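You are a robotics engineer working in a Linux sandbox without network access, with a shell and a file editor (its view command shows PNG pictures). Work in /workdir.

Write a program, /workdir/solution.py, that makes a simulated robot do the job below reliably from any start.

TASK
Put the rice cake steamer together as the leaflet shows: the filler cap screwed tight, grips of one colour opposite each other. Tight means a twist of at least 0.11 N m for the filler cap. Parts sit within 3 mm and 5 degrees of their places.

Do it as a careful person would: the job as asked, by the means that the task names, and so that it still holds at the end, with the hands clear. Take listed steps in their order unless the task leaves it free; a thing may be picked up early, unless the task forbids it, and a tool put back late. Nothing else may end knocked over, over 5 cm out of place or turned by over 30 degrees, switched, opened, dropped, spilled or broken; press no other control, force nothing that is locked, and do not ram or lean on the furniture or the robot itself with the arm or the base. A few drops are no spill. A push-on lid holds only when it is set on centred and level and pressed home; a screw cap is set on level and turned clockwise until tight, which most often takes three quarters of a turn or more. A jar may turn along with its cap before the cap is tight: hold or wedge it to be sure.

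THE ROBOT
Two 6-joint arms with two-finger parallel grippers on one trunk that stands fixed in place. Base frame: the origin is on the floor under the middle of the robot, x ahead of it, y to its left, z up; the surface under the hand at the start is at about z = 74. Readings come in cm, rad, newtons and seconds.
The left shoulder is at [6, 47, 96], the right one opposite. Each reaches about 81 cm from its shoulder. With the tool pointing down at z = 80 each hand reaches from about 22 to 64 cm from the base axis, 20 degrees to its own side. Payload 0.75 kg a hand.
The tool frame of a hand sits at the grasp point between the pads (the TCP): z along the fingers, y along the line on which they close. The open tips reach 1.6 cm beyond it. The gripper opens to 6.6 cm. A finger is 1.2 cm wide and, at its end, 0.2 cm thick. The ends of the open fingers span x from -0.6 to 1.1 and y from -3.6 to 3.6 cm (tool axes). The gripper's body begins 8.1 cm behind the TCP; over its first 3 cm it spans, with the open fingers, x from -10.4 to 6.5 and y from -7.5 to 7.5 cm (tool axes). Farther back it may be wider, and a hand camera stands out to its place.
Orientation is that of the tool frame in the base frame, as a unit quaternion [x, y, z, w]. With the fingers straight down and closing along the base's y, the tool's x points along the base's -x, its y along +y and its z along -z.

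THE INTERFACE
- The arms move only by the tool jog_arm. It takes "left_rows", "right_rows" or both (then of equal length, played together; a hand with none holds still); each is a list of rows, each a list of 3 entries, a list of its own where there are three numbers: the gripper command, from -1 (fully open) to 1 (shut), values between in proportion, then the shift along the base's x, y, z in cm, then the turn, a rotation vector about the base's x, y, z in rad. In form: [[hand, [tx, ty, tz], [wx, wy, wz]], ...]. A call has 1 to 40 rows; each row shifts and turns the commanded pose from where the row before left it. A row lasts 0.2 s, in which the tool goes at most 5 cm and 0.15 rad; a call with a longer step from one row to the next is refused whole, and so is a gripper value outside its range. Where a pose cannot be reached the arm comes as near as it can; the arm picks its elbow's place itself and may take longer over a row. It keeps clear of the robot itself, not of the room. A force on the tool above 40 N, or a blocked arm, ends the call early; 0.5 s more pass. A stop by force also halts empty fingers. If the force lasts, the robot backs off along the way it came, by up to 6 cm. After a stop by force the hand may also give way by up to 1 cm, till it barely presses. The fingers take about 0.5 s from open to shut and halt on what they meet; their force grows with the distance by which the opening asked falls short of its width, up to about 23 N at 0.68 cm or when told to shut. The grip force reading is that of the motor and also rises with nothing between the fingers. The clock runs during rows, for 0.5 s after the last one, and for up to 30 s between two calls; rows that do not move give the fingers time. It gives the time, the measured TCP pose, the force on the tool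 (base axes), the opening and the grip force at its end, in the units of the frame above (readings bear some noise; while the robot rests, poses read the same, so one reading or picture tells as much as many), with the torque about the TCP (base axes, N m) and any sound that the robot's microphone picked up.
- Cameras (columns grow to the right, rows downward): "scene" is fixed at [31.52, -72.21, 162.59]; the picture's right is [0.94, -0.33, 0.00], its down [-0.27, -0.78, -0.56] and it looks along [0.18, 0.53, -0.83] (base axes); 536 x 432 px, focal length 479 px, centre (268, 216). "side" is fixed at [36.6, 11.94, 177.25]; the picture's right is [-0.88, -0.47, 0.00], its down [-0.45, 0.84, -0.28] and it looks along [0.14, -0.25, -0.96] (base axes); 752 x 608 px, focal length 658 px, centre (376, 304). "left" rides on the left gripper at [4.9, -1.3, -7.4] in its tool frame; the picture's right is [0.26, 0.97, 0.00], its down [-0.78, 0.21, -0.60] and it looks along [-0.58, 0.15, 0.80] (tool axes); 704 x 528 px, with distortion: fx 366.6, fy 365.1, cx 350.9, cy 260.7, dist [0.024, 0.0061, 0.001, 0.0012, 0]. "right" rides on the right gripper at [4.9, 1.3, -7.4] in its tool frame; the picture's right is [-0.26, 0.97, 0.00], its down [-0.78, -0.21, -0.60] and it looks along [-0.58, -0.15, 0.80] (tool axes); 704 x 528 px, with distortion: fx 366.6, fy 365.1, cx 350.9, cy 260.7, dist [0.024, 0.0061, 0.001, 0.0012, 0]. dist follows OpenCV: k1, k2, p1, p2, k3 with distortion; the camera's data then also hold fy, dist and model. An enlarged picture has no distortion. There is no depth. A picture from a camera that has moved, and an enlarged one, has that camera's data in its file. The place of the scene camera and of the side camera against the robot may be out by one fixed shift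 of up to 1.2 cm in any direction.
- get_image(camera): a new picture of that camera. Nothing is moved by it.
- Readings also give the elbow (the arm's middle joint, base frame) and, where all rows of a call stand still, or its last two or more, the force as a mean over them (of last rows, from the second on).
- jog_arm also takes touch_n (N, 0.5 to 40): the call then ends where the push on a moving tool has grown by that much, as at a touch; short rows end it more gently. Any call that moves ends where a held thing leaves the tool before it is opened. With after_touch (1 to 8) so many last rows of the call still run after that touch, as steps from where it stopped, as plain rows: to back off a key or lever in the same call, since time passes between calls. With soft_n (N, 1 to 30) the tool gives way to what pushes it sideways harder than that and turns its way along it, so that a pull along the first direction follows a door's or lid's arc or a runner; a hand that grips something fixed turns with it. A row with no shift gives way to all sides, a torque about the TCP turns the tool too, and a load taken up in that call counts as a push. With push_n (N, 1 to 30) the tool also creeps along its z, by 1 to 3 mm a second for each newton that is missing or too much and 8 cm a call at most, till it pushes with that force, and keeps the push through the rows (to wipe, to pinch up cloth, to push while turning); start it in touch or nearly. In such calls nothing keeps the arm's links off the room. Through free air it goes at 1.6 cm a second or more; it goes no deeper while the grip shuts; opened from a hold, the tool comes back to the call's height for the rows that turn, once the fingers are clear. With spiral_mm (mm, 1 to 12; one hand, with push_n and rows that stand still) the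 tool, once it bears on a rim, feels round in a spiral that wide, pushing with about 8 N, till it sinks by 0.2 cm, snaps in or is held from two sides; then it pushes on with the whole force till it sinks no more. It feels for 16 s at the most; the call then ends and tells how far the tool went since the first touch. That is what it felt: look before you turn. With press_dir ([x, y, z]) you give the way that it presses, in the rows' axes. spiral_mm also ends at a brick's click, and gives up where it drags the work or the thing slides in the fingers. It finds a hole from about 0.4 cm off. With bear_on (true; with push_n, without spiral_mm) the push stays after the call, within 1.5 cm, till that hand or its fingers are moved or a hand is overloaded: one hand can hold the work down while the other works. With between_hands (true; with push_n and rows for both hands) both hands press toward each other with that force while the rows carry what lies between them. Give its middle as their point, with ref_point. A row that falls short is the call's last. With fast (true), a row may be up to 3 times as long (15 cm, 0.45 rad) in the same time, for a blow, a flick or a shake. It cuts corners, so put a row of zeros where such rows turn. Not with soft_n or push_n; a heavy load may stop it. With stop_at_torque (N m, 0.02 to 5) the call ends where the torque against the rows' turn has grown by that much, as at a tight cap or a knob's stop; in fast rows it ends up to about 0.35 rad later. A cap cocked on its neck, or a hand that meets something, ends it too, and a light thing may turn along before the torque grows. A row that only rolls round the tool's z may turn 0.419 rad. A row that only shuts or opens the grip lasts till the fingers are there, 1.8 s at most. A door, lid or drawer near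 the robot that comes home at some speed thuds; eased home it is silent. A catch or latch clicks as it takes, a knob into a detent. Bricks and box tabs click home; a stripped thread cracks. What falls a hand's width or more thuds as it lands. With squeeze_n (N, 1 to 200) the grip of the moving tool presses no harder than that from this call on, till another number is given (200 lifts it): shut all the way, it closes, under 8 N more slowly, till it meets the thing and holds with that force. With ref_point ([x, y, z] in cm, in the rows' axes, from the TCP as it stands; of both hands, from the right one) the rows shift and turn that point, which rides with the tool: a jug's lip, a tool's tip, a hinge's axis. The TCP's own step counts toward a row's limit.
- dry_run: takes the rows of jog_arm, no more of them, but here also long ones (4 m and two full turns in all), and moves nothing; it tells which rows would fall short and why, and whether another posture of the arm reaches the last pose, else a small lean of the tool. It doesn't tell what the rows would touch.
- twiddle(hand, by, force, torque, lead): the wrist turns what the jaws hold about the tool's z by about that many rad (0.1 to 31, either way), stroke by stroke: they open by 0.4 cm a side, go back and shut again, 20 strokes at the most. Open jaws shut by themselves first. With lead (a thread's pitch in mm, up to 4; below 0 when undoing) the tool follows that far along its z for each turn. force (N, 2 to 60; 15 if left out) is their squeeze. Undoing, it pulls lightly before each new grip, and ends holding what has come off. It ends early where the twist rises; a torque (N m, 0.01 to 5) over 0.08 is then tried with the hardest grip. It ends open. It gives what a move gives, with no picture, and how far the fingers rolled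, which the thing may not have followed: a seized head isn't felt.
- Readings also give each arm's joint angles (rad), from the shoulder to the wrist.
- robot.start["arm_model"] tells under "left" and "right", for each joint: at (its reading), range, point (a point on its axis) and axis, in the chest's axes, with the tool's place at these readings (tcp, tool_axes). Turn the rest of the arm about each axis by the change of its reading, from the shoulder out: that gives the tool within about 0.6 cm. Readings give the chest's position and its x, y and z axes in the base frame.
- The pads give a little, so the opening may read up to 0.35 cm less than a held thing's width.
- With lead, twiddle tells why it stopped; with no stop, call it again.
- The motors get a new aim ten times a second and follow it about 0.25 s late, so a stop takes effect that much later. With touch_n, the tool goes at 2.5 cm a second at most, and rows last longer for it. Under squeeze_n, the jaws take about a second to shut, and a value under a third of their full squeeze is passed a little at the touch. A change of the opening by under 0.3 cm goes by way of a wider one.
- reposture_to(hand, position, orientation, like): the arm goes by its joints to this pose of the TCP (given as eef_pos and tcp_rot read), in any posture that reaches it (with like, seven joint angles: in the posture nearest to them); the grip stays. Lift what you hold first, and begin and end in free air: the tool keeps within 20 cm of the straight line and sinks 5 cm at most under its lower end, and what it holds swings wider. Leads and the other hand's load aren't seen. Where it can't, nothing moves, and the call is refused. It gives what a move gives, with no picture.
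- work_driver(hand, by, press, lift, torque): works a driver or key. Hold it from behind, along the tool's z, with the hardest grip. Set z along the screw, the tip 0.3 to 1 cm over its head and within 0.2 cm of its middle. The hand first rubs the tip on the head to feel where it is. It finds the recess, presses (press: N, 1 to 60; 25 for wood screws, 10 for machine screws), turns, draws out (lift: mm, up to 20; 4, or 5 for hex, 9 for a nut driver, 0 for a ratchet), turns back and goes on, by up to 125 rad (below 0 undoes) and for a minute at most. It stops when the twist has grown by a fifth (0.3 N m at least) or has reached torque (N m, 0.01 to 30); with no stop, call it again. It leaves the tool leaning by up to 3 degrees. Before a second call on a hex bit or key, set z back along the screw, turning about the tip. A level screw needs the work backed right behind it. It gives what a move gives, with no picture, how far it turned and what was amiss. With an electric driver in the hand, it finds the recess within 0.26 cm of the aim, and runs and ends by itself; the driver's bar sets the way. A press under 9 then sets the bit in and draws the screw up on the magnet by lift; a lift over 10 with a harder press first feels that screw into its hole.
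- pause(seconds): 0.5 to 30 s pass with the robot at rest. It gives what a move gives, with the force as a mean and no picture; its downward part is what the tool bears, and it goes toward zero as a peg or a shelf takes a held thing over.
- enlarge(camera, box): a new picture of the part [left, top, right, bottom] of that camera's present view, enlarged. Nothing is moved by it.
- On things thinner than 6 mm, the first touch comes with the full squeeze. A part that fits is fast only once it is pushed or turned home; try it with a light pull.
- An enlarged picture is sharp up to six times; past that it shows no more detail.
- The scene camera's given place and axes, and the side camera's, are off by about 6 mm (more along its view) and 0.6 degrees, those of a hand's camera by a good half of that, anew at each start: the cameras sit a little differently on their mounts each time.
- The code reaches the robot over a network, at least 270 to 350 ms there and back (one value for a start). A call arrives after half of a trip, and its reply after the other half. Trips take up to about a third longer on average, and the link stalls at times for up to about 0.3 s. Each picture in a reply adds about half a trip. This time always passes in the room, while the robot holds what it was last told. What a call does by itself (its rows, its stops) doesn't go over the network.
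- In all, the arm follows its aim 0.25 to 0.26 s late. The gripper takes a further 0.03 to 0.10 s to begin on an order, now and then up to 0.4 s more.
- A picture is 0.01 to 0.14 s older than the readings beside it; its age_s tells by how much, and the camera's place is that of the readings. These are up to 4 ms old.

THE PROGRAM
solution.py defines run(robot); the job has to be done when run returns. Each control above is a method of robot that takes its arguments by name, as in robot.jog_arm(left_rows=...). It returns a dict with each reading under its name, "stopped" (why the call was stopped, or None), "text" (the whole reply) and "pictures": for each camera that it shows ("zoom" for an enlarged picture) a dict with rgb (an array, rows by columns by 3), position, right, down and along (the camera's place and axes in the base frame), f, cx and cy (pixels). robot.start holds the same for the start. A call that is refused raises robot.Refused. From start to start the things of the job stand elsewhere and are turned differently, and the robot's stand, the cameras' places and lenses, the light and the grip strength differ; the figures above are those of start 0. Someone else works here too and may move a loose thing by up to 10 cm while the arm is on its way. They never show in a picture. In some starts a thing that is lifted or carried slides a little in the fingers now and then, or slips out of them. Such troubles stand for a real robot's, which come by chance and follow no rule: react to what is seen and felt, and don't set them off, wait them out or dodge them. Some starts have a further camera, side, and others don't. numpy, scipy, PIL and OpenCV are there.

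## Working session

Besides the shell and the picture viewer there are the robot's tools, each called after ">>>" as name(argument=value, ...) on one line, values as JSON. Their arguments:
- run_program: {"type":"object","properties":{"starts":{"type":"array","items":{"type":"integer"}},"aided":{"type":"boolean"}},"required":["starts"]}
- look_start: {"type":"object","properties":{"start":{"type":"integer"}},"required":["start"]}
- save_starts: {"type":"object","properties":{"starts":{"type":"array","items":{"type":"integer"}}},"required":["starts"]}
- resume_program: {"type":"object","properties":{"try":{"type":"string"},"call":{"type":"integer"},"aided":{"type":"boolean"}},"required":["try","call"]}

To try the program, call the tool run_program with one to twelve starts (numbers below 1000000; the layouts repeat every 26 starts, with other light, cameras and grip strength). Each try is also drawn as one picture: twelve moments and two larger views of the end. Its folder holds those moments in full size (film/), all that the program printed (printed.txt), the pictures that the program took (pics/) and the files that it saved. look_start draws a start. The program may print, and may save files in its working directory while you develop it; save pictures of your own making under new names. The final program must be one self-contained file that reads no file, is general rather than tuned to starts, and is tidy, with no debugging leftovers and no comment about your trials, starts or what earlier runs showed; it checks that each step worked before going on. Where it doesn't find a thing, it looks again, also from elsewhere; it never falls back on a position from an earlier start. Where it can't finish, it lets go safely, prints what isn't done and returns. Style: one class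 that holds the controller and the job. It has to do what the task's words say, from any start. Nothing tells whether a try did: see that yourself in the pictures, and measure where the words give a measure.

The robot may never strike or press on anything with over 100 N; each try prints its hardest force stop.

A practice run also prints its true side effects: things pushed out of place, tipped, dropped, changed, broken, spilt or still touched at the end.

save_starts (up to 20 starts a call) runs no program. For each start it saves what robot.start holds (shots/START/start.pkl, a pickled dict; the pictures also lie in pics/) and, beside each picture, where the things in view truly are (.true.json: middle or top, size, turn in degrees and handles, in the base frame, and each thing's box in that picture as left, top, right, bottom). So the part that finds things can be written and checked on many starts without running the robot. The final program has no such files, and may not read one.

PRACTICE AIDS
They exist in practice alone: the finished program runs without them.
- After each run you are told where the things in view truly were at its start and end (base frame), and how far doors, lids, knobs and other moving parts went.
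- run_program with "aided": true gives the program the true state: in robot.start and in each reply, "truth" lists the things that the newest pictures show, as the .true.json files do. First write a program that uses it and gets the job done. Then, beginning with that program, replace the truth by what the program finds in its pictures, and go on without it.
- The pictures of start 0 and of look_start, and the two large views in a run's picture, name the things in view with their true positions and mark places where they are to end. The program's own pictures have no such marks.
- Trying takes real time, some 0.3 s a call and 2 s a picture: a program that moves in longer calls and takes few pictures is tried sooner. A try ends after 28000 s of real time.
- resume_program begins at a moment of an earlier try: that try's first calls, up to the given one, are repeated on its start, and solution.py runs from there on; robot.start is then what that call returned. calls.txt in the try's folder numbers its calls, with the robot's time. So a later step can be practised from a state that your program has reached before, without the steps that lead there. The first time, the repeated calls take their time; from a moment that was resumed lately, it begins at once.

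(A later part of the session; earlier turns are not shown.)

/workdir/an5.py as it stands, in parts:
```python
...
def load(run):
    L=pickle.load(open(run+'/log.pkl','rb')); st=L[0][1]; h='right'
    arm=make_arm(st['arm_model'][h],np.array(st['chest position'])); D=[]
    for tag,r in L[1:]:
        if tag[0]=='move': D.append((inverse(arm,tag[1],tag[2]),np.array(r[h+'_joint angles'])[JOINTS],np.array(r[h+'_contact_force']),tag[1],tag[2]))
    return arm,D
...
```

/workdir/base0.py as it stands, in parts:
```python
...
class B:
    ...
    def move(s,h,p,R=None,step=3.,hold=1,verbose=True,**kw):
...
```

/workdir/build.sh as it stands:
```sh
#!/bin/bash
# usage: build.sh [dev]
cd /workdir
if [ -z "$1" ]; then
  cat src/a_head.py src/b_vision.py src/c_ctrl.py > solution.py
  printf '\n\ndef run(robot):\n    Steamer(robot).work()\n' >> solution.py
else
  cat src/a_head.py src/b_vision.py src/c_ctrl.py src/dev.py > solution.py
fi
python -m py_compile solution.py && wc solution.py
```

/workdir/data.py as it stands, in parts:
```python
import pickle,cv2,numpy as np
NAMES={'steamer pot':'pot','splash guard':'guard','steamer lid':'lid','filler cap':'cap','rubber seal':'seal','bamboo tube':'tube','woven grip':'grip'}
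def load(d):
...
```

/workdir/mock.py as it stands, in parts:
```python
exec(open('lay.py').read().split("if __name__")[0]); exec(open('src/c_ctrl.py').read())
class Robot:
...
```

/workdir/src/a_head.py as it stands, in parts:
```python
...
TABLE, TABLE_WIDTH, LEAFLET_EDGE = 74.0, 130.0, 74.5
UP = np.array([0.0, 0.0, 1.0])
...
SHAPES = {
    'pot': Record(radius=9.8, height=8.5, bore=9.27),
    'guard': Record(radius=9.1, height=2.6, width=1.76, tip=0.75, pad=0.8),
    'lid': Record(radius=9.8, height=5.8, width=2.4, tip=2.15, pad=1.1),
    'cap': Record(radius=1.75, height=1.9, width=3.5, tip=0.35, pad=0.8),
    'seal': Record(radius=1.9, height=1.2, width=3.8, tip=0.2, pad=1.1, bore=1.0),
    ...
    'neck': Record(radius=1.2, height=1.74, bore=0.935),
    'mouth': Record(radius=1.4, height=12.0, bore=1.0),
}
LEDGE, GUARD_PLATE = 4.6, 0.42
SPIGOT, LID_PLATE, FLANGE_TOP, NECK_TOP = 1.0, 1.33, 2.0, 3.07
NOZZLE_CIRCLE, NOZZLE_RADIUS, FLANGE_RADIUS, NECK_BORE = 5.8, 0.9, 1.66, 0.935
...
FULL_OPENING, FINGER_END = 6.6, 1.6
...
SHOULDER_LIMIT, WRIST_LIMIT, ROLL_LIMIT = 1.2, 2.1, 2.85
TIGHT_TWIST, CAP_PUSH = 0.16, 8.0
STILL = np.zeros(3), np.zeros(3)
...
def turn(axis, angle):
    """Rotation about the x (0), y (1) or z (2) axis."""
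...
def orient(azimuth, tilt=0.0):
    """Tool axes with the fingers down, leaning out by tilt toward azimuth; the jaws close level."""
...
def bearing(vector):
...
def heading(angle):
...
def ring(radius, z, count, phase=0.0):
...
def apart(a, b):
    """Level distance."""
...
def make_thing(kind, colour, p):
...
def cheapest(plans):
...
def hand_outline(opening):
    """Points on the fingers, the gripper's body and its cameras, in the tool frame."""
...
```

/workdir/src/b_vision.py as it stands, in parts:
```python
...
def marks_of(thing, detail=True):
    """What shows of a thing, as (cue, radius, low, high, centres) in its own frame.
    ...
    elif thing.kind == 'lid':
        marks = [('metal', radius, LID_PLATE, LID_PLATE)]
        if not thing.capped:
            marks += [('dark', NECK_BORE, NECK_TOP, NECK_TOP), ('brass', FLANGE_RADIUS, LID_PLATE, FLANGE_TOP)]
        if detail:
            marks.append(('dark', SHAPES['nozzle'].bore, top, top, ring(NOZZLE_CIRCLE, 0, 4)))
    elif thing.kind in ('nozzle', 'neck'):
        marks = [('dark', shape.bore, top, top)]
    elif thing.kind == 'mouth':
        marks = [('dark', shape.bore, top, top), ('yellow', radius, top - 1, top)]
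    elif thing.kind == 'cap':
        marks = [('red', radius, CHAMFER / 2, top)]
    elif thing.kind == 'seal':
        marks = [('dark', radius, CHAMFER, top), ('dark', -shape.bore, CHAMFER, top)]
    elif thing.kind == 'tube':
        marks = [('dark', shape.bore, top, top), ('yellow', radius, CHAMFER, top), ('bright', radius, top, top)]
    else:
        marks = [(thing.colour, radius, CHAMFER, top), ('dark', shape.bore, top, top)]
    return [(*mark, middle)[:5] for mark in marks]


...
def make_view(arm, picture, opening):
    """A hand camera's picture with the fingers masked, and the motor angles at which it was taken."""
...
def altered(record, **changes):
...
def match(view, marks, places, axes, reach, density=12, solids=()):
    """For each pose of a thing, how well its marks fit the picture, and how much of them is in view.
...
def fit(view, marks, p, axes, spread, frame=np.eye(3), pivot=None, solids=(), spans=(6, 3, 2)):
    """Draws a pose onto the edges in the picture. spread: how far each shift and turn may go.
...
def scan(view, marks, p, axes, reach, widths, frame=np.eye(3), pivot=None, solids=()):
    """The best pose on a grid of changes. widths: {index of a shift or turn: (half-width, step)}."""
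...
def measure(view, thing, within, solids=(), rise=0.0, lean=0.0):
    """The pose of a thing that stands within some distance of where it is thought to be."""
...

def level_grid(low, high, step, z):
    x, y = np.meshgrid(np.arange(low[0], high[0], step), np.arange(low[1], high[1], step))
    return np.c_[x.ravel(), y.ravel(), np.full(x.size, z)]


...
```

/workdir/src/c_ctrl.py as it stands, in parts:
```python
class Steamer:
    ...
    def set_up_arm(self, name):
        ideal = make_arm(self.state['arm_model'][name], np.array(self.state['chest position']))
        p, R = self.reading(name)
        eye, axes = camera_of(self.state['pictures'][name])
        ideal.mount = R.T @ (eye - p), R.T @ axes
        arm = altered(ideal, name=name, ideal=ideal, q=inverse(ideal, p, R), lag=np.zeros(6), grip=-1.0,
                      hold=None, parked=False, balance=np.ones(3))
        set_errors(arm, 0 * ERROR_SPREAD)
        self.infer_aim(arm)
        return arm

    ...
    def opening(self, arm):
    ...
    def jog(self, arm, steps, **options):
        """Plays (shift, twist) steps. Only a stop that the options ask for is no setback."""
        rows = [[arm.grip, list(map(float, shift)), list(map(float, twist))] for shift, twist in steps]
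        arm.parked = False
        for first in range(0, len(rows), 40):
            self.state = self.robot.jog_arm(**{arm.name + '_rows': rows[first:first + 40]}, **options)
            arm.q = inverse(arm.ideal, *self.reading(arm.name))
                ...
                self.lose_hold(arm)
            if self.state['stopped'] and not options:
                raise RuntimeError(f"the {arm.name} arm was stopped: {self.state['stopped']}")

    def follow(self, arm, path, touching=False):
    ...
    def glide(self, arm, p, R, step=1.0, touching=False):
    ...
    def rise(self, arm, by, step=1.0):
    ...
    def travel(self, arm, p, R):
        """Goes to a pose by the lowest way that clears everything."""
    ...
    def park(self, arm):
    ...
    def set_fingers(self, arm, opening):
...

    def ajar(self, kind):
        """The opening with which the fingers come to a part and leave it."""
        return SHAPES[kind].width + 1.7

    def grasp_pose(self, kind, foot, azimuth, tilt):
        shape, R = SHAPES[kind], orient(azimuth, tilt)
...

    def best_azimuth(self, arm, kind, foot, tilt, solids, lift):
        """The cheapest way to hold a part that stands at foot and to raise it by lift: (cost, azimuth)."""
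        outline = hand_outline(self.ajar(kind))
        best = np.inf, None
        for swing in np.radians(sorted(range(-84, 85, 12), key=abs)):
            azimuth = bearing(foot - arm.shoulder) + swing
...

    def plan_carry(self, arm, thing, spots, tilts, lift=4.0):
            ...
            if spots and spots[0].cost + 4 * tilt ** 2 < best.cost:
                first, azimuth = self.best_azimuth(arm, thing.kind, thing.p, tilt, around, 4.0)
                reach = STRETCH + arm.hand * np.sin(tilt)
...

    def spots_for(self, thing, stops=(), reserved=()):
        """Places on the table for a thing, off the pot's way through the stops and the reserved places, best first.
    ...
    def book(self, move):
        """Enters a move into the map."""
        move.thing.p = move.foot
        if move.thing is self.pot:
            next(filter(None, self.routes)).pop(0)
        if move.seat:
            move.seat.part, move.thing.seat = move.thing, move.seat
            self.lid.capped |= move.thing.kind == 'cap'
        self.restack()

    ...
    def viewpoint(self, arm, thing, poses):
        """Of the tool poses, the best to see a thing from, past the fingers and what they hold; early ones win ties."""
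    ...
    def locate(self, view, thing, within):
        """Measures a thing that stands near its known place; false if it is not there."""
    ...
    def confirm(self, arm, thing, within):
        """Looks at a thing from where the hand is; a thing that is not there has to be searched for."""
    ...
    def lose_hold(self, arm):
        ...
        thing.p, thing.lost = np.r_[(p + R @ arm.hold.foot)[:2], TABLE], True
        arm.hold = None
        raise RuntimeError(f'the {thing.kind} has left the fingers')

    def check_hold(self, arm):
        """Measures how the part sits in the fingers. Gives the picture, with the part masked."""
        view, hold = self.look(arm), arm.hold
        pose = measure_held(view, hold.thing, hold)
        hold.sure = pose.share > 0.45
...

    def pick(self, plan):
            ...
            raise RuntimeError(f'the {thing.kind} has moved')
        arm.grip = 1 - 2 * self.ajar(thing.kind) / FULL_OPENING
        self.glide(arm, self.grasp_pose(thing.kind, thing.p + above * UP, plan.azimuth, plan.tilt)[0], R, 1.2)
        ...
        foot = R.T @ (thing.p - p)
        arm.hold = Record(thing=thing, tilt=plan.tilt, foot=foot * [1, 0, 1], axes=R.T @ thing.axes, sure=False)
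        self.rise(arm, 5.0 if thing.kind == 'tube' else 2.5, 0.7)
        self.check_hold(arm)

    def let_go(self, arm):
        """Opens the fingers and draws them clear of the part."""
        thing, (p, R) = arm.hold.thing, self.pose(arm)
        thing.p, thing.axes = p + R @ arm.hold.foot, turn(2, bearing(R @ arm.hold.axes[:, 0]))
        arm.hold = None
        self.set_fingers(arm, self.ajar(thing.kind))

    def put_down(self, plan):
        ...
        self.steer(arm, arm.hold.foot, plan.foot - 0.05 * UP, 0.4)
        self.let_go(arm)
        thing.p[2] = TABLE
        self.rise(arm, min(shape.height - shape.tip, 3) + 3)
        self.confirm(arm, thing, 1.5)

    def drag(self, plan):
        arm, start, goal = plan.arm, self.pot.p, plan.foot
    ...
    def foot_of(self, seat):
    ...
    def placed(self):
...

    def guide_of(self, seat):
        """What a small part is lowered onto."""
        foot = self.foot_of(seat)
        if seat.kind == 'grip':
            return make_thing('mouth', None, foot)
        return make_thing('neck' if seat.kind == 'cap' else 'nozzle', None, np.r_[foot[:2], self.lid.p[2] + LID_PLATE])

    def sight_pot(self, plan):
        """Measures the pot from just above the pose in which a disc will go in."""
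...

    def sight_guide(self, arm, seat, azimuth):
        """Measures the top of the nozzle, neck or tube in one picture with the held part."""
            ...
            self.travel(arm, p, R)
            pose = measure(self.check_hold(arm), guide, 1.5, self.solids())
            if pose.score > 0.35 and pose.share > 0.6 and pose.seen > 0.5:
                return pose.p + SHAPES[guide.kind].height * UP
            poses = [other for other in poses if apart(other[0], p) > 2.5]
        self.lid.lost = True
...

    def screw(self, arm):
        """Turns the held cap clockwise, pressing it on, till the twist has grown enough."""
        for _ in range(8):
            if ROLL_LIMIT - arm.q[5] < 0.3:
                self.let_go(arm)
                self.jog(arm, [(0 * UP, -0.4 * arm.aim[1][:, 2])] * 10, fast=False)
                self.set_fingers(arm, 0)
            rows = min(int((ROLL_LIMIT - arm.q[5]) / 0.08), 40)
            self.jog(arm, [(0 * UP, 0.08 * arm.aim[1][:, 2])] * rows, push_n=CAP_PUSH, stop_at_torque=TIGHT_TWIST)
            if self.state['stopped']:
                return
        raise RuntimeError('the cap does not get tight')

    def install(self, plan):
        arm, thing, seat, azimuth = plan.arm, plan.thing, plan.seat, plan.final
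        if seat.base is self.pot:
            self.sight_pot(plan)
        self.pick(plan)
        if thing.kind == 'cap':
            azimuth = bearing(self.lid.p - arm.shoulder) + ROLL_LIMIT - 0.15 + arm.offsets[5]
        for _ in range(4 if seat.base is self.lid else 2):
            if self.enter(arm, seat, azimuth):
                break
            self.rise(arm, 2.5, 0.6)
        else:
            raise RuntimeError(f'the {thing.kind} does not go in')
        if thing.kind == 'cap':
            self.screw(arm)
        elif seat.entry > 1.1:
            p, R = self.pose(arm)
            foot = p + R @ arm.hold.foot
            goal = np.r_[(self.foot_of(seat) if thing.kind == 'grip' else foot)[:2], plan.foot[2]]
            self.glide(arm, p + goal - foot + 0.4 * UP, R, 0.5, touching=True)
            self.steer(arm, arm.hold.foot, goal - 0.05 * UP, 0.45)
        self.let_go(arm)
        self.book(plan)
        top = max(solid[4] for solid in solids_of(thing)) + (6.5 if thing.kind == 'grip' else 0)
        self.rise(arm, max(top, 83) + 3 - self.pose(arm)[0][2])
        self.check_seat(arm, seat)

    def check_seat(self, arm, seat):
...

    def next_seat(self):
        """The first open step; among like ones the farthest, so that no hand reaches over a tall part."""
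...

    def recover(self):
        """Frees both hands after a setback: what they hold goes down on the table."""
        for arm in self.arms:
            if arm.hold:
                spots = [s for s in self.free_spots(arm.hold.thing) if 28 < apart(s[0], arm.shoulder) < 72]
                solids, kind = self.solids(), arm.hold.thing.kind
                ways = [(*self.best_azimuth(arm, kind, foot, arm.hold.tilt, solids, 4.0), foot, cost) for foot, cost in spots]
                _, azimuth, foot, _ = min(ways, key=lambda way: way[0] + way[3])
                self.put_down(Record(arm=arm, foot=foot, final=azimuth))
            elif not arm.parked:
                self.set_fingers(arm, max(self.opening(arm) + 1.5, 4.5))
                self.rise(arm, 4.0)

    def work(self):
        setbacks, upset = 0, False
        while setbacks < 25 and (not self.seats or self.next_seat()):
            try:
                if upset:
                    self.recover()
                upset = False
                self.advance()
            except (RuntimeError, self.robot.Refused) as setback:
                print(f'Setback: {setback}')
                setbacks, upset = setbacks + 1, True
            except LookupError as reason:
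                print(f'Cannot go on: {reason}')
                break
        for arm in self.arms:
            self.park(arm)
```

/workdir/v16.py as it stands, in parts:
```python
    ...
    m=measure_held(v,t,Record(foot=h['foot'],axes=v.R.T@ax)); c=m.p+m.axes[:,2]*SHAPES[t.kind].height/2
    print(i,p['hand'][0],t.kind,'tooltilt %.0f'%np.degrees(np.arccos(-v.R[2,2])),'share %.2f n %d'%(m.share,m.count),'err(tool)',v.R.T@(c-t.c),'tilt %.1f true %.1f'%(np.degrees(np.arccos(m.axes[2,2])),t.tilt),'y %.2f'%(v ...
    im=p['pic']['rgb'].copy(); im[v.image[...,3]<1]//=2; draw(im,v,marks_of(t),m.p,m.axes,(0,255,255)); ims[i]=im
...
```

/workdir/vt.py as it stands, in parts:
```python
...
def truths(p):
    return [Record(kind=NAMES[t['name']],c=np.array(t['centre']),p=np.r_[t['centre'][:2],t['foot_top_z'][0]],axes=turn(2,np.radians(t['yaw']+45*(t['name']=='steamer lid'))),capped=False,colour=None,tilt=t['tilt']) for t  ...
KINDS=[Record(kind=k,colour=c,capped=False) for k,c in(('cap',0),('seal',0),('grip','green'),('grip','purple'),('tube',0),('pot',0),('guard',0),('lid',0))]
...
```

```bash
cd /workdir && python - <<'EOF'
s=open('src/c_ctrl.py').read()
s=s.replace('''        move.thing.p = move.foot
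        if move.thing is self.pot:
            next(filter(None, self.routes)).pop(0)
''','''        move.thing.p = move.foot
        if move.thing is self.pot:
            next(filter(None, self.routes)).pop(0)
        else:
            move.thing.axes = turn(2, bearing(move.thing.axes[:, 0]) + move.final - move.azimuth)
''')
s=s.replace('''    def ajar(self, kind):
        """The opening with which the fingers come to a part and leave it."""
        return SHAPES[kind].width + 1.7

''','')
s=s.replace('''    def best_azimuth(self, arm, kind, foot, tilt, solids, lift):
        """The cheapest way to hold a part that stands at foot and to raise it by lift: (cost, azimuth)."""
        outline = hand_outline(self.ajar(kind))
        best = np.inf, None
        for swing in np.radians(sorted(range(-84, 85, 12), key=abs)):''','''    def best_azimuth(self, arm, kind, foot, tilt, solids, lift, play):
        """The cheapest way to have the open fingers about a part at foot, and lift higher: (cost, azimuth)."""
        outline = hand_outline(SHAPES[kind].width + play)
        best = np.inf, None
        for swing in np.radians(sorted(range(-108, 109, 12), key=abs)):''')
s=s.replace("tilt, around, 4.0)","tilt, around, 4.0, PLAY_TO_TAKE)").replace("tilt, solids, lift)\n","tilt, solids, lift, PLAY_TO_LEAVE)\n")
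s=s.replace("arm.grip = 1 - 2 * self.ajar(thing.kind) / FULL_OPENING","arm.grip = 1 - 2 * (shape.width + PLAY_TO_TAKE) / FULL_OPENING")
s=s.replace('''        thing.p, thing.axes = p + R @ arm.hold.foot, turn(2, bearing(R @ arm.hold.axes[:, 0]))
        arm.hold = None
        self.set_fingers(arm, self.ajar(thing.kind))
''','''        arm.hold = None
        self.set_fingers(arm, self.opening(arm) + 0.15 + PLAY_TO_LEAVE)
''').replace('''        """Opens the fingers and draws them clear of the part."""
        thing, (p, R) = arm.hold.thing, self.pose(arm)
''','')
s=s.replace('''        self.let_go(arm)
        thing.p[2] = TABLE
        self.rise(arm, min(shape.height - shape.tip, 3) + 3)
        self.confirm(arm, thing, 1.5)
''','''        self.let_go(arm)
        self.book(plan)
        self.rise(arm, min(shape.height - shape.tip, 3) + 3)
        self.set_fingers(arm, FULL_OPENING)
        self.confirm(arm, thing, 1.5)
''')
s=s.replace('''        self.rise(arm, 5.0 if thing.kind == 'tube' else 2.5, 0.7)
''','''        around = self.solids()
        around = around[apart(around, thing.p) < around[:, 3] + shape.radius - 0.3]
        self.rise(arm, max(around[:, 4].max(initial=0) + 1.2 - thing.p[2], 2.5), 0.7)
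''')
a=s.index("    def guide_of("); b=s.index("    def sight_pot(")
s=s[:a]+'''    def guide_of(self, seat):
        """What a small part is lowered onto."""
        foot = self.foot_of(seat)
        if seat.kind == 'grip':
            return min((t for t in self.placed() if t.kind == 'tube'), key=lambda t: apart(t.p, foot))
        return make_thing('neck' if seat.kind == 'cap' else 'nozzle', None, np.r_[foot[:2], self.lid.p[2] + LID_PLATE])

'''+s[b:]
s=s.replace('''            pose = measure(self.check_hold(arm), guide, 1.5, self.solids())
            if pose.score > 0.35 and pose.share > 0.6 and pose.seen > 0.5:
                return pose.p + SHAPES[guide.kind].height * UP
''','''            pose = measure(self.check_hold(arm), guide, 1.5, self.solids(guide), lean=0.03 * (guide.kind == 'tube'))
            if pose.score > 0.35 and pose.share > 0.55 and pose.seen > 0.4:
                return pose.p + SHAPES[guide.kind].height * pose.axes[:, 2]
''')
a=s.index("    def screw("); b=s.index("    def next_seat(")
s=s[:a]+'''    def screw(self, arm):
        """Turns the held cap clockwise till it is tight. Pressing on it keeps the lid from turning along."""
        turned = 0.0
        while turned < 4 * np.pi:
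            if ROLL_LIMIT - arm.q[5] < 0.4:
                hold = arm.hold
                self.let_go(arm)
                self.jog(arm, [(0 * UP, -0.3 * arm.aim[1][:, 2])] * 10)
                self.set_fingers(arm, 0)
                arm.hold = hold
            roll, rows = arm.q[5], min(int((ROLL_LIMIT - arm.q[5]) / SCREW_STEP), 40)
            self.jog(arm, [(0 * UP, SCREW_STEP * arm.aim[1][:, 2])] * rows, push_n=CAP_PUSH, stop_at_torque=TIGHT_TWIST)
            turned += max(arm.q[5] - roll, 0.1)
            if self.state['stopped']:
                return
        raise RuntimeError('the cap does not get tight')

    def install(self, plan):
        arm, thing, seat, azimuth = plan.arm, plan.thing, plan.seat, plan.final
        if seat.base is self.pot:
            self.sight_pot(plan)
        self.pick(plan)
        if thing.kind == 'cap':
            azimuth = bearing(self.lid.p - arm.shoulder) + ROLL_LIMIT - 0.15 + arm.offsets[5]
        for _ in range(4 if seat.base is self.lid else 2):
            if self.enter(arm, seat, azimuth):
                break
            self.rise(arm, 2.5, 0.6)
        else:
            raise RuntimeError(f'the {thing.kind} does not go in')
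        if thing.kind == 'cap':
            self.screw(arm)
        elif seat.entry > 1.1:
            p, R = self.pose(arm)
            foot = p + R @ arm.hold.foot
            goal = np.r_[(self.foot_of(seat) if thing.kind == 'grip' else foot)[:2], plan.foot[2]]
            self.glide(arm, p + goal - foot + 0.4 * UP, R, 0.5, touching=True)
            self.steer(arm, arm.hold.foot, goal - 0.05 * UP, 0.45)
        self.let_go(arm)
        self.book(plan)
        top = self.solids()[apart(self.solids(), thing.p) < 7, 4].max()
        self.rise(arm, top + 3 - self.pose(arm)[0][2])
        self.inspect(arm, seat)

    def inspect(self, arm, seat):
        """Looks whether a part sits in its seat. If it does not, it counts as loose again."""
        thing, azimuth = seat.part, bearing(seat.part.p - arm.shoulder)
        poses = [(np.r_[(thing.p - back * heading(azimuth + swing))[:2], z], orient(azimuth + swing))
                 for z in (thing.p[2] + 11, 100) for back in (6, 10, 14) for swing in (0, 0.6, -0.6, 1.2, -1.2, 2, -2)]
        self.set_fingers(arm, FULL_OPENING)
        self.look(arm)
        for _ in range(2):
            p, R = self.viewpoint(arm, thing, poses)
            self.travel(arm, p, R)
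            view = self.look(arm)
            self.locate(view, seat.base, 1.0)
            pose = measure_seated(view, thing, seat.entry, self.solids(thing))
            if pose.share > 0.5 and norm(pose.p - thing.p) < 0.3 and pose.axes[2, 2] > np.cos(pose.limit):
                if thing is self.lid:
                    self.locate(view, thing, 1.0)
                return
            poses = [other for other in poses if apart(other[0], p) > 5]
        seat.part = thing.seat = None
        thing.p, thing.axes, thing.lost = pose.p, pose.axes, pose.share < 0.5
        raise RuntimeError(f'the {thing.kind} does not sit in its place')

'''+s[b:]
a=s.index("    def recover("); 
s=s[:a]+'''    def recover(self):
        """Frees both hands after a setback: what they hold goes down on the table."""
        for arm in self.arms:
            if arm.hold:
                thing, solids, plans = arm.hold.thing, self.solids(), []
                for spot in self.spots_for(thing):
                    if not spot.blockers and len(plans) < 20:
                        cost, final = self.best_azimuth(arm, thing.kind, spot.foot, arm.hold.tilt, solids, 4.0, 1.0)
                        if cost < np.inf:
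                            plans.append(altered(spot, cost=spot.cost + cost, arm=arm, thing=thing, final=final,
                                                 azimuth=arm.hold.azimuth))
                self.put_down(cheapest(plans) or arm.hold.origin)
            elif not arm.parked:
                self.set_fingers(arm, max(self.opening(arm) + 1.5, 4.5))
                self.rise(arm, 4.0)

    def attempt(self, action):
        """Whether the action went through without a setback."""
        try:
            action()
        except (RuntimeError, self.robot.Refused) as setback:
            print(f'Setback: {setback}')
            return False
        return True

    def work(self):
        setbacks, smooth = 0, True
        try:
            for _ in range(120):
                if setbacks > 25 or (self.seats and not self.next_seat()):
                    break
                smooth = self.attempt(self.advance if smooth else self.recover)
                setbacks += not smooth
        except LookupError as reason:
            print(f'Cannot go on: {reason}')
        for arm in self.arms:
            self.attempt(lambda: self.park(arm))
        undone = [seat.kind for seat in self.seats if not seat.part] if self.seats else ['everything']
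        print('Not done: ' + ', '.join(undone) if undone else 'The steamer is put together.')
'''
s=s.replace("arm.hold = Record(thing=thing, tilt=plan.tilt, foot=foot * [1, 0, 1], axes=R.T @ thing.axes, sure=False)",
"""arm.hold = Record(thing=thing, tilt=plan.tilt, azimuth=plan.azimuth, foot=foot * [1, 0, 1], axes=R.T @ thing.axes,
                          sure=False, origin=altered(plan, foot=thing.p, final=plan.azimuth, seat=None))""")
s=s.replace('''            if self.state['stopped'] and not options:
                raise RuntimeError(f"the {arm.name} arm was stopped: {self.state['stopped']}")
''','''            if self.state['stopped'] and not options:
                raise RuntimeError(f"the {arm.name} arm was stopped: {self.state['stopped']}")
''')
open('src/c_ctrl.py','w').write(s)

s=open('src/a_head.py').read()
s=s.replace("    'mouth': Record(radius=1.4, height=12.0, bore=1.0),\n","")
s=s.replace("TIGHT_TWIST, CAP_PUSH = 0.16, 8.0","TIGHT_TWIST, CAP_PUSH, SCREW_STEP = 0.18, 10.0, 0.05\nPLAY_TO_TAKE, PLAY_TO_LEAVE = 1.7, 1.0  # how much wider than a part the fingers open")
open('src/a_head.py','w').write(s)

s=open('src/b_vision.py').read()
s=s.replace('''    elif thing.kind == 'mouth':
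        marks = [('dark', shape.bore, top, top), ('yellow', radius, top - 1, top)]
''','')
s=s.replace('''    return [(*mark, middle)[:5] for mark in marks]
''','''    if thing.seat and thing.kind in ('seal', 'grip'):
        marks = marks[:1]
    return [(*mark, middle)[:5] for mark in marks]
''')
s=s.replace('''def level_grid(''','''def measure_seated(view, thing, entry, solids):
    """The pose of a part that should be in its seat, but may be stuck up to entry higher or askew.

    The result's limit is the lean at which the part cannot be seated.
    """
    if SHAPES[thing.kind].radius > 5:
        return altered(measure(view, thing, 1.0, solids, rise=0.6, lean=0.1), limit=0.035)
    marks, lean = marks_of(thing), 0.03 * (thing.kind == 'tube')
    found = scan(view, marks, thing.p + entry / 2 * UP, np.eye(3), 0.2, {2: (entry / 2 + 0.3, 0.1)}, solids=solids)
    return altered(fit(view, marks, found.p, found.axes, [0.04, 0.04, 0.3, lean, lean, 0], solids=solids), limit=0.08)


def level_grid(''')
open('src/b_vision.py','w').write(s)
s=open('mock.py').read()
s=s.replace("    def sight_guide(","""    def inspect(s,arm,seat):
        g=globals(); old=g['measure_seated']
        def m(v,t,e,solids):
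            seen=match(v,marks_of(t),t.p[None],t.axes,.3,10,solids)[1][0]
            if seen<.45: s.events.append(f'[{s.stage} seated seen {seen:.2f}]')
            return Record(p=t.p,axes=t.axes,score=1,share=1,seen=1,limit=1)
        g['measure_seated']=m
        try: return super().inspect(arm,seat)
        finally: g['measure_seated']=old
    def sight_guide(""")
open('mock.py','w').write(s)
EOF
cat > src/dev.py <<'EOF'


import pickle, time, sys, traceback
np.set_printoptions(precision=2, suppress=True, linewidth=250)
NAMES={'steamer pot':'pot','splash guard':'guard','steamer lid':'lid','filler cap':'cap','rubber seal':'seal','bamboo tube':'tube','woven grip':'grip'}
def V(x): return '('+' '.join('%.2f'%v for v in np.ravel(x))+')'
def tap(name):
    f=globals()[name]
    def g(view,thing,*a,**k):
        r=f(view,thing,*a,**k); DEV.measured(name,view,thing,r,a,k); return r
    globals()[name]=g
class Dev(Steamer):
    def __init__(s,robot):
        global DEV; DEV=s
        s.out=open('log.txt','w'); s.truth=robot.start.get('truth',[]); s.n=0; s.meta=[]; s.last={}; s.quiet=False; s.t0=time.time()
        super().__init__(robot)
        for n in('measure','measure_held','measure_seated'): tap(n)
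    def log(s,*a): print('%.0f'%s.state['time_s'],*a,file=s.out,flush=True)
    def true_of(s,kind,p,truth=None):
        base={'nozzle':'lid','neck':'lid'}.get(kind,kind)
        c=[t for t in (truth or s.truth) if NAMES.get(t['name'])==base]
        if not c: return np.full(3,np.nan),np.nan
        h=UP*SHAPES[base].height/2; t=min(c,key=lambda t:norm(np.array(t['centre'])-h-p)); f=np.array(t['centre'])-h
        if kind=='neck': f=f+LID_PLATE*UP
        if kind=='nozzle':
            N=f+ring(NOZZLE_CIRCLE,LID_PLATE,4,np.radians(t['yaw']+45)); f=N[apart(N,p).argmin()]
        return f,t['tilt']
    def measured(s,name,view,thing,r,a,k):
        if s.quiet or sys._getframe(2).f_code.co_name=='measure_seated': return
        who=sys._getframe(2).f_code.co_name; who=sys._getframe(3).f_code.co_name if who in('locate','check_hold') else who
        mid=r.p+(r.axes[:,2]-UP)*SHAPES[thing.kind].height/2; f,tilt=s.true_of(thing.kind,mid,view.truth)
        ref=view.p+view.R@a[0].foot if name=='measure_held' else thing.p
        s.log('  #%d'%view.n,name[8:] or 'see',who,thing.kind,V(r.p),'chg',V(r.p-ref),'err',V(mid-f),'lean %.1f/%.1f'%(np.degrees(np.arccos(min(r.axes[2,2],1))),tilt),'sh %.2f n %d'%(r.share,r.count),'sc %.2f seen %.2f'%(r.score,r.seen) if hasattr(r,'score') else '')
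        s.meta[view.n-1]['calls'].append((name,who,deepcopy(altered(thing,seat=bool(thing.seat))),[altered(x,thing=None,origin=None) if isinstance(x,Record) else x for x in a],k))
    def look(s,arm):
        r=s.robot.get_image(camera=arm.name); picture=r['pictures'][arm.name]; s.truth=r.get('truth',[]); s.n+=1
        arm.view=make_view(arm,picture,s.opening(arm)); arm.q=arm.view.q; arm.view.n=s.n; arm.view.truth=s.truth
        s.meta.append(dict(hand=arm.name,pic=dict(picture,rgb=None),opening=s.opening(arm),truth=s.truth,errors=arm.errors,balance=arm.balance,calls=[],who=sys._getframe(1).f_code.co_name))
        return arm.view
    def jog(s,arm,steps,**o):
        try: super().jog(arm,steps,**o)
        finally:
            T=s.state['text']; h=[l for l in T.split('\n') if 'heard' in l]
            if s.state['stopped'] or h or o: s.log('  jog',arm.name,o,'STOP',s.state['stopped'],h,'roll %.2f'%arm.q[5],'z %.2f'%s.pose(arm)[0][2],'F',s.state[arm.name+'_contact_force'],'T',s.state[arm.name+'_torque'],'open',s.opening(arm),arm.hold and s.true_of(arm.hold.thing.kind,s.pose(arm)[0],s.state.get('truth')))
            if o: s.log('   ',T.replace('\n',' | ')[:400],[(t['name'],t['yaw']) for t in s.state.get('truth',[]) if NAMES.get(t['name']) in('lid','pot','cap')])
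    def steer(s,arm,offset,goal,step=.3,within=np.inf):
        t=s.state['time_s']; p,R=s.pose(arm); m0=p+R@offset-goal
        r=super().steer(arm,offset,goal,step,within); p,R=s.pose(arm)
        x=''
        if arm.hold: f,tilt=s.true_of(arm.hold.thing.kind,p+R@offset,s.state.get('truth')); x='true %s tilt %.1f'%(V(f),tilt)
        s.log('  steer',r,'from',V(m0),'to',V(p+R@offset-goal),'%.0fs'%(s.state['time_s']-t),'F',s.state[arm.name+'_contact_force'],x); return r
    def survey(s):
        s.quiet=True
        try: super().survey()
        finally: s.quiet=False
        T=list({(t['name'],*np.round(t['centre'][:2])):t for m in s.meta for t in m['truth']}.values())
        s.log('SURVEY',s.table.ravel(),'real %.0f'%(time.time()-s.t0))
        for a in s.arms: s.log('  ',a.name,V(1e3*a.errors[:6]),V(a.errors[6:9]),V(a.errors[11:14]),V(a.balance))
        for t in s.things: s.log('  ',t.kind,t.colour or '',V(t.p),'err',V(t.p-s.true_of(t.kind,t.p,T)[0]))
    def choose_routes(s):
        super().choose_routes(); s.log('ROUTES',s.routes,'real %.0f'%(time.time()-s.t0))
    def pick(s,plan):
        s.log('INSTALL' if plan.seat else 'HOP',plan.arm.name,plan.thing.kind,V(plan.thing.p),'>',V(plan.foot),'tilt %.0f'%np.degrees(plan.tilt),'swing %.0f %.0f'%tuple(np.degrees(a-bearing(p-plan.arm.shoulder)) for a,p in((plan.azimuth,plan.thing.p),(plan.final,plan.foot))),'effort %.1f'%plan.effort)
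        super().pick(plan); s.log('  open',s.opening(plan.arm))
    def drag(s,plan):
        s.log('DRAG',plan.arm.name,V(s.pot.p),'>',V(plan.foot),'cost %.1f'%plan.cost); super().drag(plan)
    def enter(s,arm,seat,az):
        r=super().enter(arm,seat,az); s.log('  ENTER',seat.kind,r); return r
    def search(s,thing):
        s.log('SEARCH',thing.kind,V(thing.p)); super().search(thing); s.log('  found',V(thing.p),s.true_of(thing.kind,thing.p))
    def attempt(s,action):
        def act():
            try: action()
            except Exception as e: s.log('SETBACK',repr(e)); raise
        return super().attempt(act)
def run(robot):
    s=Dev(robot)
    try: s.work()
    except Exception: s.log(traceback.format_exc()); print(traceback.format_exc()[-600:])
    s.log('END real %.0f'%(time.time()-s.t0))
    pickle.dump(dict(ideal={a.name:vars(a.ideal) for a in s.arms},meta=s.meta),open('meta.pkl','wb'))
EOF
./build.sh dev; export OMP_NUM_THREADS=1; (python mock.py 12 > tmp/a.txt 2>&1 & python mock.py 6 > tmp/b.txt 2>&1; wait); tail -qn2 tmp/a.txt tmp/b.txt | cut -c1-1200
```

```text
 1591 10357 84515 solution.py
The steamer is put together.
== 12 cpu 91 rows 3044 calls 512 pics 195 hops 7 best 134 of 24 left 0 [survey travel room -0.1 [ 55. 550.  -9. 500. 200.] other 71 lim (array([4]), array([-0.09,  0.51,  0.56, -0.1 ,  2.22, -0.54]))] r:grip(47,-15)>(55,-38)t0 r:POT(63,-13)>(45,-12)c2 r:POT(45,-12)>(49,-18)c2 r:grip(47,4)>(59,-46)t28 r:grip(38,13)>(59,-54)t36 l:lid(65,12)>(42,3)t28 [in lid inspect seen pot 0.26] r:cap(72,-32)>(57,-62)t28 IN:seal/c11t0 [in seal travel room 0.2 [ 44.7 -38.9  -9.    1.4  87.2] other 38 lim None] l:seal(47,17)>(39,-4)t10 l:grip(52,25)>(39,-2)t10
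The steamer is put together.
== 6 cpu 70 rows 2989 calls 499 pics 190 hops 6 best 112 of 24 left 0 r:POT(57,-1)>(55,-9)c2 r:POT(55,-9)>(55,-39)c2 l:lid(61,23)>(54,0)t28 IN:lid/c3t28 [in lid inspect seen pot 0.27] l:seal(41,45)>(35,-1)t0 l:grip(39,20)>(35,-1)t0 l:grip(59,40)>(35,-1)t0 l:grip(49,46)>(35,-1)t0 l:grip(46,17)>(35,-1)t0
```

>>> run_program(starts=[0,3,6,10], aided=true)

```text
start 0: the program ran to its end; ended at 957 s after 489 calls; force stops 0; side effects: bumbong lid is still touched; picture: runs/013_start0/film.png
truly, at the start (base frame, cm): steamer pot middle [65.7, -18.4, 78.2], turned 173.0 degrees; splash guard middle [75.0, -48.0, 75.3], turned 144.0 degrees; steamer lid middle [67.1, 6.5, 76.9], turned 4.0 degrees; rubber seal middle [41.0, -22.0, 74.6], turned -89.0 degrees; bamboo tube middle [44.5, -37.6, 81.2], turned -80.0 degrees; woven grip middle [44.6, -28.4, 76.7], turned -86.0 degrees; rubber seal middle [44.0, 9.9, 74.6], turned -147.0 degrees; bamboo tube middle [45.5, -43.5, 81.2], turned -80.0 degrees; woven grip middle [50.4, -1.0, 76.7], turned -93.0 degrees; rubber seal middle [43.5, -1.0, 74.6], turned 78.0 degrees; bamboo tube middle [46.5, -49.4, 81.2], turned -80.0 degrees; woven grip middle [55.2, 22.4, 76.7], turned 52.0 degrees; rubber seal middle [50.8, -24.0, 74.6], turned 10.0 degrees; bamboo tube middle [47.5, -55.3, 81.2], turned -80.0 degrees; woven grip middle [42.2, 21.7, 76.7], turned -77.0 degrees; filler cap middle [43.6, -13.8, 74.9], turned 135.0 degrees
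truly, at the end (base frame, cm): steamer pot middle [51.2, -69.3, 78.2], turned 173.0 degrees; splash guard middle [51.3, -69.2, 79.9], turned 166.0 degrees; steamer lid middle [36.1, 42.7, 101.9], turned 46.0 degrees; rubber seal middle [41.0, -22.0, 74.6], turned -89.0 degrees; bamboo tube middle [44.5, -37.6, 81.2], turned -80.0 degrees; woven grip middle [44.6, -28.4, 76.7], turned -86.0 degrees; rubber seal middle [44.0, 9.9, 74.6], turned -147.0 degrees; bamboo tube middle [45.5, -43.5, 81.2], turned -80.0 degrees; woven grip middle [57.4, -31.9, 76.7], turned -122.0 degrees; rubber seal middle [43.5, -1.0, 74.6], turned 78.0 degrees; bamboo tube middle [46.5, -49.4, 81.2], turned -80.0 degrees; woven grip middle [55.2, 22.4, 76.7], turned 52.0 degrees; rubber seal middle [50.8, -24.0, 74.6], turned 10.0 degrees; bamboo tube middle [47.5, -55.3, 81.2], turned -80.0 degrees; woven grip middle [42.2, 21.7, 76.7], turned -77.0 degrees; filler cap middle [43.6, -13.8, 74.9], turned 135.0 degrees
Setback: the lid is not where it was
Setback: the lid is not where it was
Setback: the lid is not where it was
Setback: the lid is not where it was
Setback: the lid is not where it was
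Setback: the lid is not where it was
Setback: the lid is not where it was
Setback: the lid is not where it was
Setback: the lid is not where it was
Setback: the lid is not where it was
Setback: the lid is not where it was
Setback: the lid is not where it was
Setback: the lid is not where it was
Setback: the lid is not where it was
Setback: the lid is not where it was
Setback: the lid is not where it was
Setback: the lid is not where it was
Setback: the lid is not where it was
Setback: the lid is not where it was
Setback: the lid is not where it was
Setback: the lid is not where it was
Setback: the lid is not where it was
Setback: the lid is not where it was
Setback: the lid is not where it was
Setback: the lid is not where it was
Setback: the fingers missed the lid
Not done: lid, cap, seal, seal, seal, seal, tube, tube, tube, tube, grip, grip, grip, grip

start 3: the program ran to its end; ended at 847 s after 401 calls; force stops 0; side effects: none; picture: runs/013_start3/film.png
truly, at the start (base frame, cm): steamer pot middle [58.1, -1.0, 78.2], turned 115.0 degrees; splash guard middle [54.9, -33.3, 75.3], turned 5.0 degrees; steamer lid middle [65.4, 39.4, 76.9], turned 76.0 degrees; rubber seal middle [34.3, -17.8, 74.6], turned 74.0 degrees; bamboo tube middle [38.9, -28.5, 81.2], turned -95.0 degrees; woven grip middle [34.9, 3.9, 76.7], turned 154.0 degrees; rubber seal middle [65.7, -19.2, 74.6], turned 79.0 degrees; bamboo tube middle [38.4, -34.5, 81.2], turned -95.0 degrees; woven grip middle [37.8, 11.9, 76.7], turned -122.0 degrees; rubber seal middle [47.1, -18.4, 74.6], turned 175.0 degrees; bamboo tube middle [37.8, -40.5, 81.2], turned -95.0 degrees; woven grip middle [48.7, 47.4, 76.7], turned -26.0 degrees; rubber seal middle [44.7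, 27.4, 74.6], turned 112.0 degrees; bamboo tube middle [37.3, -46.5, 81.2], turned -95.0 degrees; woven grip middle [45.5, 20.8, 76.7], turned 41.0 degrees; filler cap middle [39.8, -3.2, 74.9], turned -36.0 degrees
truly, at the end (base frame, cm): steamer pot middle [58.5, -37.8, 78.2], turned 136.0 degrees; splash guard middle [58.4, -37.8, 79.9], turned 49.0 degrees; steamer lid middle [58.5, -37.9, 84.4], turned -39.0 degrees; rubber seal middle [34.3, -17.8, 74.6], turned 74.0 degrees; bamboo tube middle [38.9, -28.5, 81.2], turned -95.0 degrees; woven grip middle [34.9, 3.9, 76.7], turned 154.0 degrees; rubber seal middle [65.7, -19.2, 74.6], turned 79.0 degrees; bamboo tube middle [38.4, -34.5, 81.2], turned -95.0 degrees; woven grip middle [37.8, 11.9, 76.7], turned -122.0 degrees; rubber seal middle [46.8, -54.0, 74.6], turned 130.0 degrees; bamboo tube middle [37.8, -40.5, 81.2], turned -95.0 degrees; woven grip middle [48.7, 47.4, 76.7], turned -26.0 degrees; rubber seal middle [44.7, 27.4, 74.6], turned 112.0 degrees; bamboo tube middle [37.3, -46.5, 81.2], turned -95.0 degrees; woven grip middle [45.5, 20.8, 76.7], turned 41.0 degrees; filler cap middle [58.5, -37.9, 84.9], turned 102.0 degrees
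Setback: the cap is not where it was
Setback: the fingers missed the lid
Setback: the lid is not where it was
Setback: the lid is not where it was
Setback: the lid is not where it was
Setback: the lid is not where it was
Setback: the lid is not where it was
Setback: the cap has left the fingers
Cannot go on: the cap is nowhere to be seen
Not done: cap, seal, seal, seal, seal, tube, tube, tube, tube, grip, grip, grip, grip

start 6: the program ran to its end; ended at 775 s after 412 calls; force stops 2, the hardest at 40 N; side effects: none; picture: runs/013_start6/film.png
truly, at the start (base frame, cm): steamer pot middle [57.9, -1.8, 78.2], turned 102.0 degrees; splash guard middle [58.2, -30.2, 75.3], turned 138.0 degrees; steamer lid middle [61.5, 23.1, 76.9], turned 4.0 degrees; rubber seal middle [41.9, 45.4, 74.6], turned -169.0 degrees; bamboo tube middle [36.4, -24.4, 81.2], turned -82.0 degrees; woven grip middle [39.6, 20.2, 76.7], turned 43.0 degrees; rubber seal middle [41.0, 2.1, 74.6], turned -155.0 degrees; bamboo tube middle [37.3, -30.4, 81.2], turned -82.0 degrees; woven grip middle [59.8, 40.3, 76.7], turned -103.0 degrees; rubber seal middle [39.2, -11.9, 74.6], turned 89.0 degrees; bamboo tube middle [38.1, -36.3, 81.2], turned -82.0 degrees; woven grip middle [46.7, 17.6, 76.7], turned -56.0 degrees; rubber seal middle [41.3, -5.5, 74.6], turned -100.0 degrees; bamboo tube middle [39.0, -42.3, 81.2], turned -82.0 degrees; woven grip middle [49.7, 46.2, 76.7], turned -163.0 degrees; filler cap middle [34.3, -4.9, 74.9], turned 6.0 degrees
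truly, at the end (base frame, cm): steamer pot middle [53.9, -38.6, 78.2], turned 102.0 degrees; splash guard middle [53.8, -38.6, 79.9], turned 161.0 degrees; steamer lid middle [53.9, -38.7, 84.4], turned -23.0 degrees; rubber seal middle [41.9, 45.4, 74.6], turned -169.0 degrees; bamboo tube middle [36.4, -24.4, 81.2], turned -82.0 degrees; woven grip middle [39.6, 20.2, 76.7], turned 43.0 degrees; rubber seal middle [41.0, 2.1, 74.6], turned -155.0 degrees; bamboo tube middle [37.3, -30.4, 81.2], turned -82.0 degrees; woven grip middle [59.8, 40.3, 76.7], turned -103.0 degrees; rubber seal middle [39.2, -11.9, 74.6], turned 89.0 degrees; bamboo tube middle [38.1, -36.3, 81.2], turned -82.0 degrees; woven grip middle [46.7, 17.6, 76.7], turned -56.0 degrees; rubber seal middle [41.3, -5.5, 74.6], turned -100.0 degrees; bamboo tube middle [39.0, -42.3, 81.2], turned -82.0 degrees; woven grip middle [49.7, 46.2, 76.7], turned -163.0 degrees; filler cap middle [34.3, -4.9, 74.9], turned 6.0 degrees
Setback: the guard does not go in
Setback: the lid is not where it was
Setback: the lid is not where it was
Setback: the right arm was stopped: stopped in row 8 (right hand): the force on the tool passed its limit at 40 N (the readings are from after the stop); the commanded pose is now the measured one
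Setback: the lid has left the fingers
Setback: the lid does not go in
Setback: the lid does not sit in its place
Setback: the lid is not where it was
Cannot go on: the lid is nowhere to be seen
Not done: lid, cap, seal, seal, seal, seal, tube, tube, tube, tube, grip, grip, grip, grip

start 10: the program ran to its end; ended at 1548 s after 861 calls; force stops 0; side effects: none; picture: runs/013_start10/film.png
truly, at the start (base frame, cm): steamer pot middle [56.7, -14.4, 78.2], turned -87.0 degrees; splash guard middle [58.8, -40.1, 75.3], turned 174.0 degrees; steamer lid middle [56.4, 8.2, 76.9], turned -91.0 degrees; rubber seal middle [42.4, -7.2, 74.6], turned -35.0 degrees; bamboo tube middle [41.9, -35.2, 81.2], turned -107.0 degrees; woven grip middle [36.4, 18.2, 76.7], turned -36.0 degrees; rubber seal middle [42.1, -25.1, 74.6], turned -115.0 degrees; bamboo tube middle [40.2, -40.9, 81.2], turned -107.0 degrees; woven grip middle [46.9, 25.7, 76.7], turned 26.0 degrees; rubber seal middle [42.0, -18.1, 74.6], turned -77.0 degrees; bamboo tube middle [38.4, -46.6, 81.2], turned -107.0 degrees; woven grip middle [48.7, 32.1, 76.7], turned -90.0 degrees; rubber seal middle [34.8, -20.6, 74.6], turned -103.0 degrees; bamboo tube middle [36.7, -52.4, 81.2], turned -107.0 degrees; woven grip middle [38.9, 6.3, 76.7], turned 20.0 degrees; filler cap middle [33.9, -1.8, 74.9], turned -74.0 degrees
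truly, at the end (base frame, cm): steamer pot middle [55.8, -30.3, 78.2], turned -84.0 degrees; splash guard middle [55.8, -30.3, 79.9], turned -157.0 degrees; steamer lid middle [55.7, -30.3, 84.4], turned -164.0 degrees; rubber seal middle [52.9, -35.5, 83.5], turned -43.0 degrees; bamboo tube middle [58.5, -25.2, 90.1], turned -127.0 degrees; woven grip middle [36.4, 18.2, 76.7], turned -36.0 degrees; rubber seal middle [60.8, -33.1, 83.5], turned -132.0 degrees; bamboo tube middle [60.8, -33.1, 90.1], turned -139.0 degrees; woven grip middle [46.9, 25.7, 76.7], turned 26.0 degrees; rubber seal middle [50.7, -27.5, 83.5], turned -114.0 degrees; bamboo tube middle [50.7, -27.6, 90.1], turned -110.0 degrees; woven grip middle [48.7, 32.1, 76.7], turned -90.0 degrees; rubber seal middle [58.5, -25.3, 83.5], turned -109.0 degrees; bamboo tube middle [36.7, -52.4, 81.2], turned -107.0 degrees; woven grip middle [38.9, 6.3, 76.7], turned 20.0 degrees; filler cap middle [55.7, -30.3, 85.1], turned -165.0 degrees
Setback: the fingers missed the guard
Setback: the lid is not where it was
Setback: the lid is not where it was
Setback: the lid is not where it was
Setback: the lid is not where it was
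Setback: the lid is not where it was
Setback: the lid is not where it was
Setback: the lid is not where it was
Setback: the lid is not where it was
Setback: the lid is not where it was
Setback: the lid is not where it was
Setback: the lid is not where it was
Setback: the lid is not where it was
Setback: the lid is not where it was
Setback: the fingers missed the lid
Setback: the lid has left the fingers
Setback: the lid is not where it was
Setback: the lid is not where it was
Setback: the lid is not where it was
Setback: the lid does not go in
Setback: the lid is not where it was
Setback: the cap is not where it was
Setback: the tube does not sit in its place
Cannot go on: the tube is nowhere to be seen
Not done: tube, tube, grip, grip, grip, grip
```

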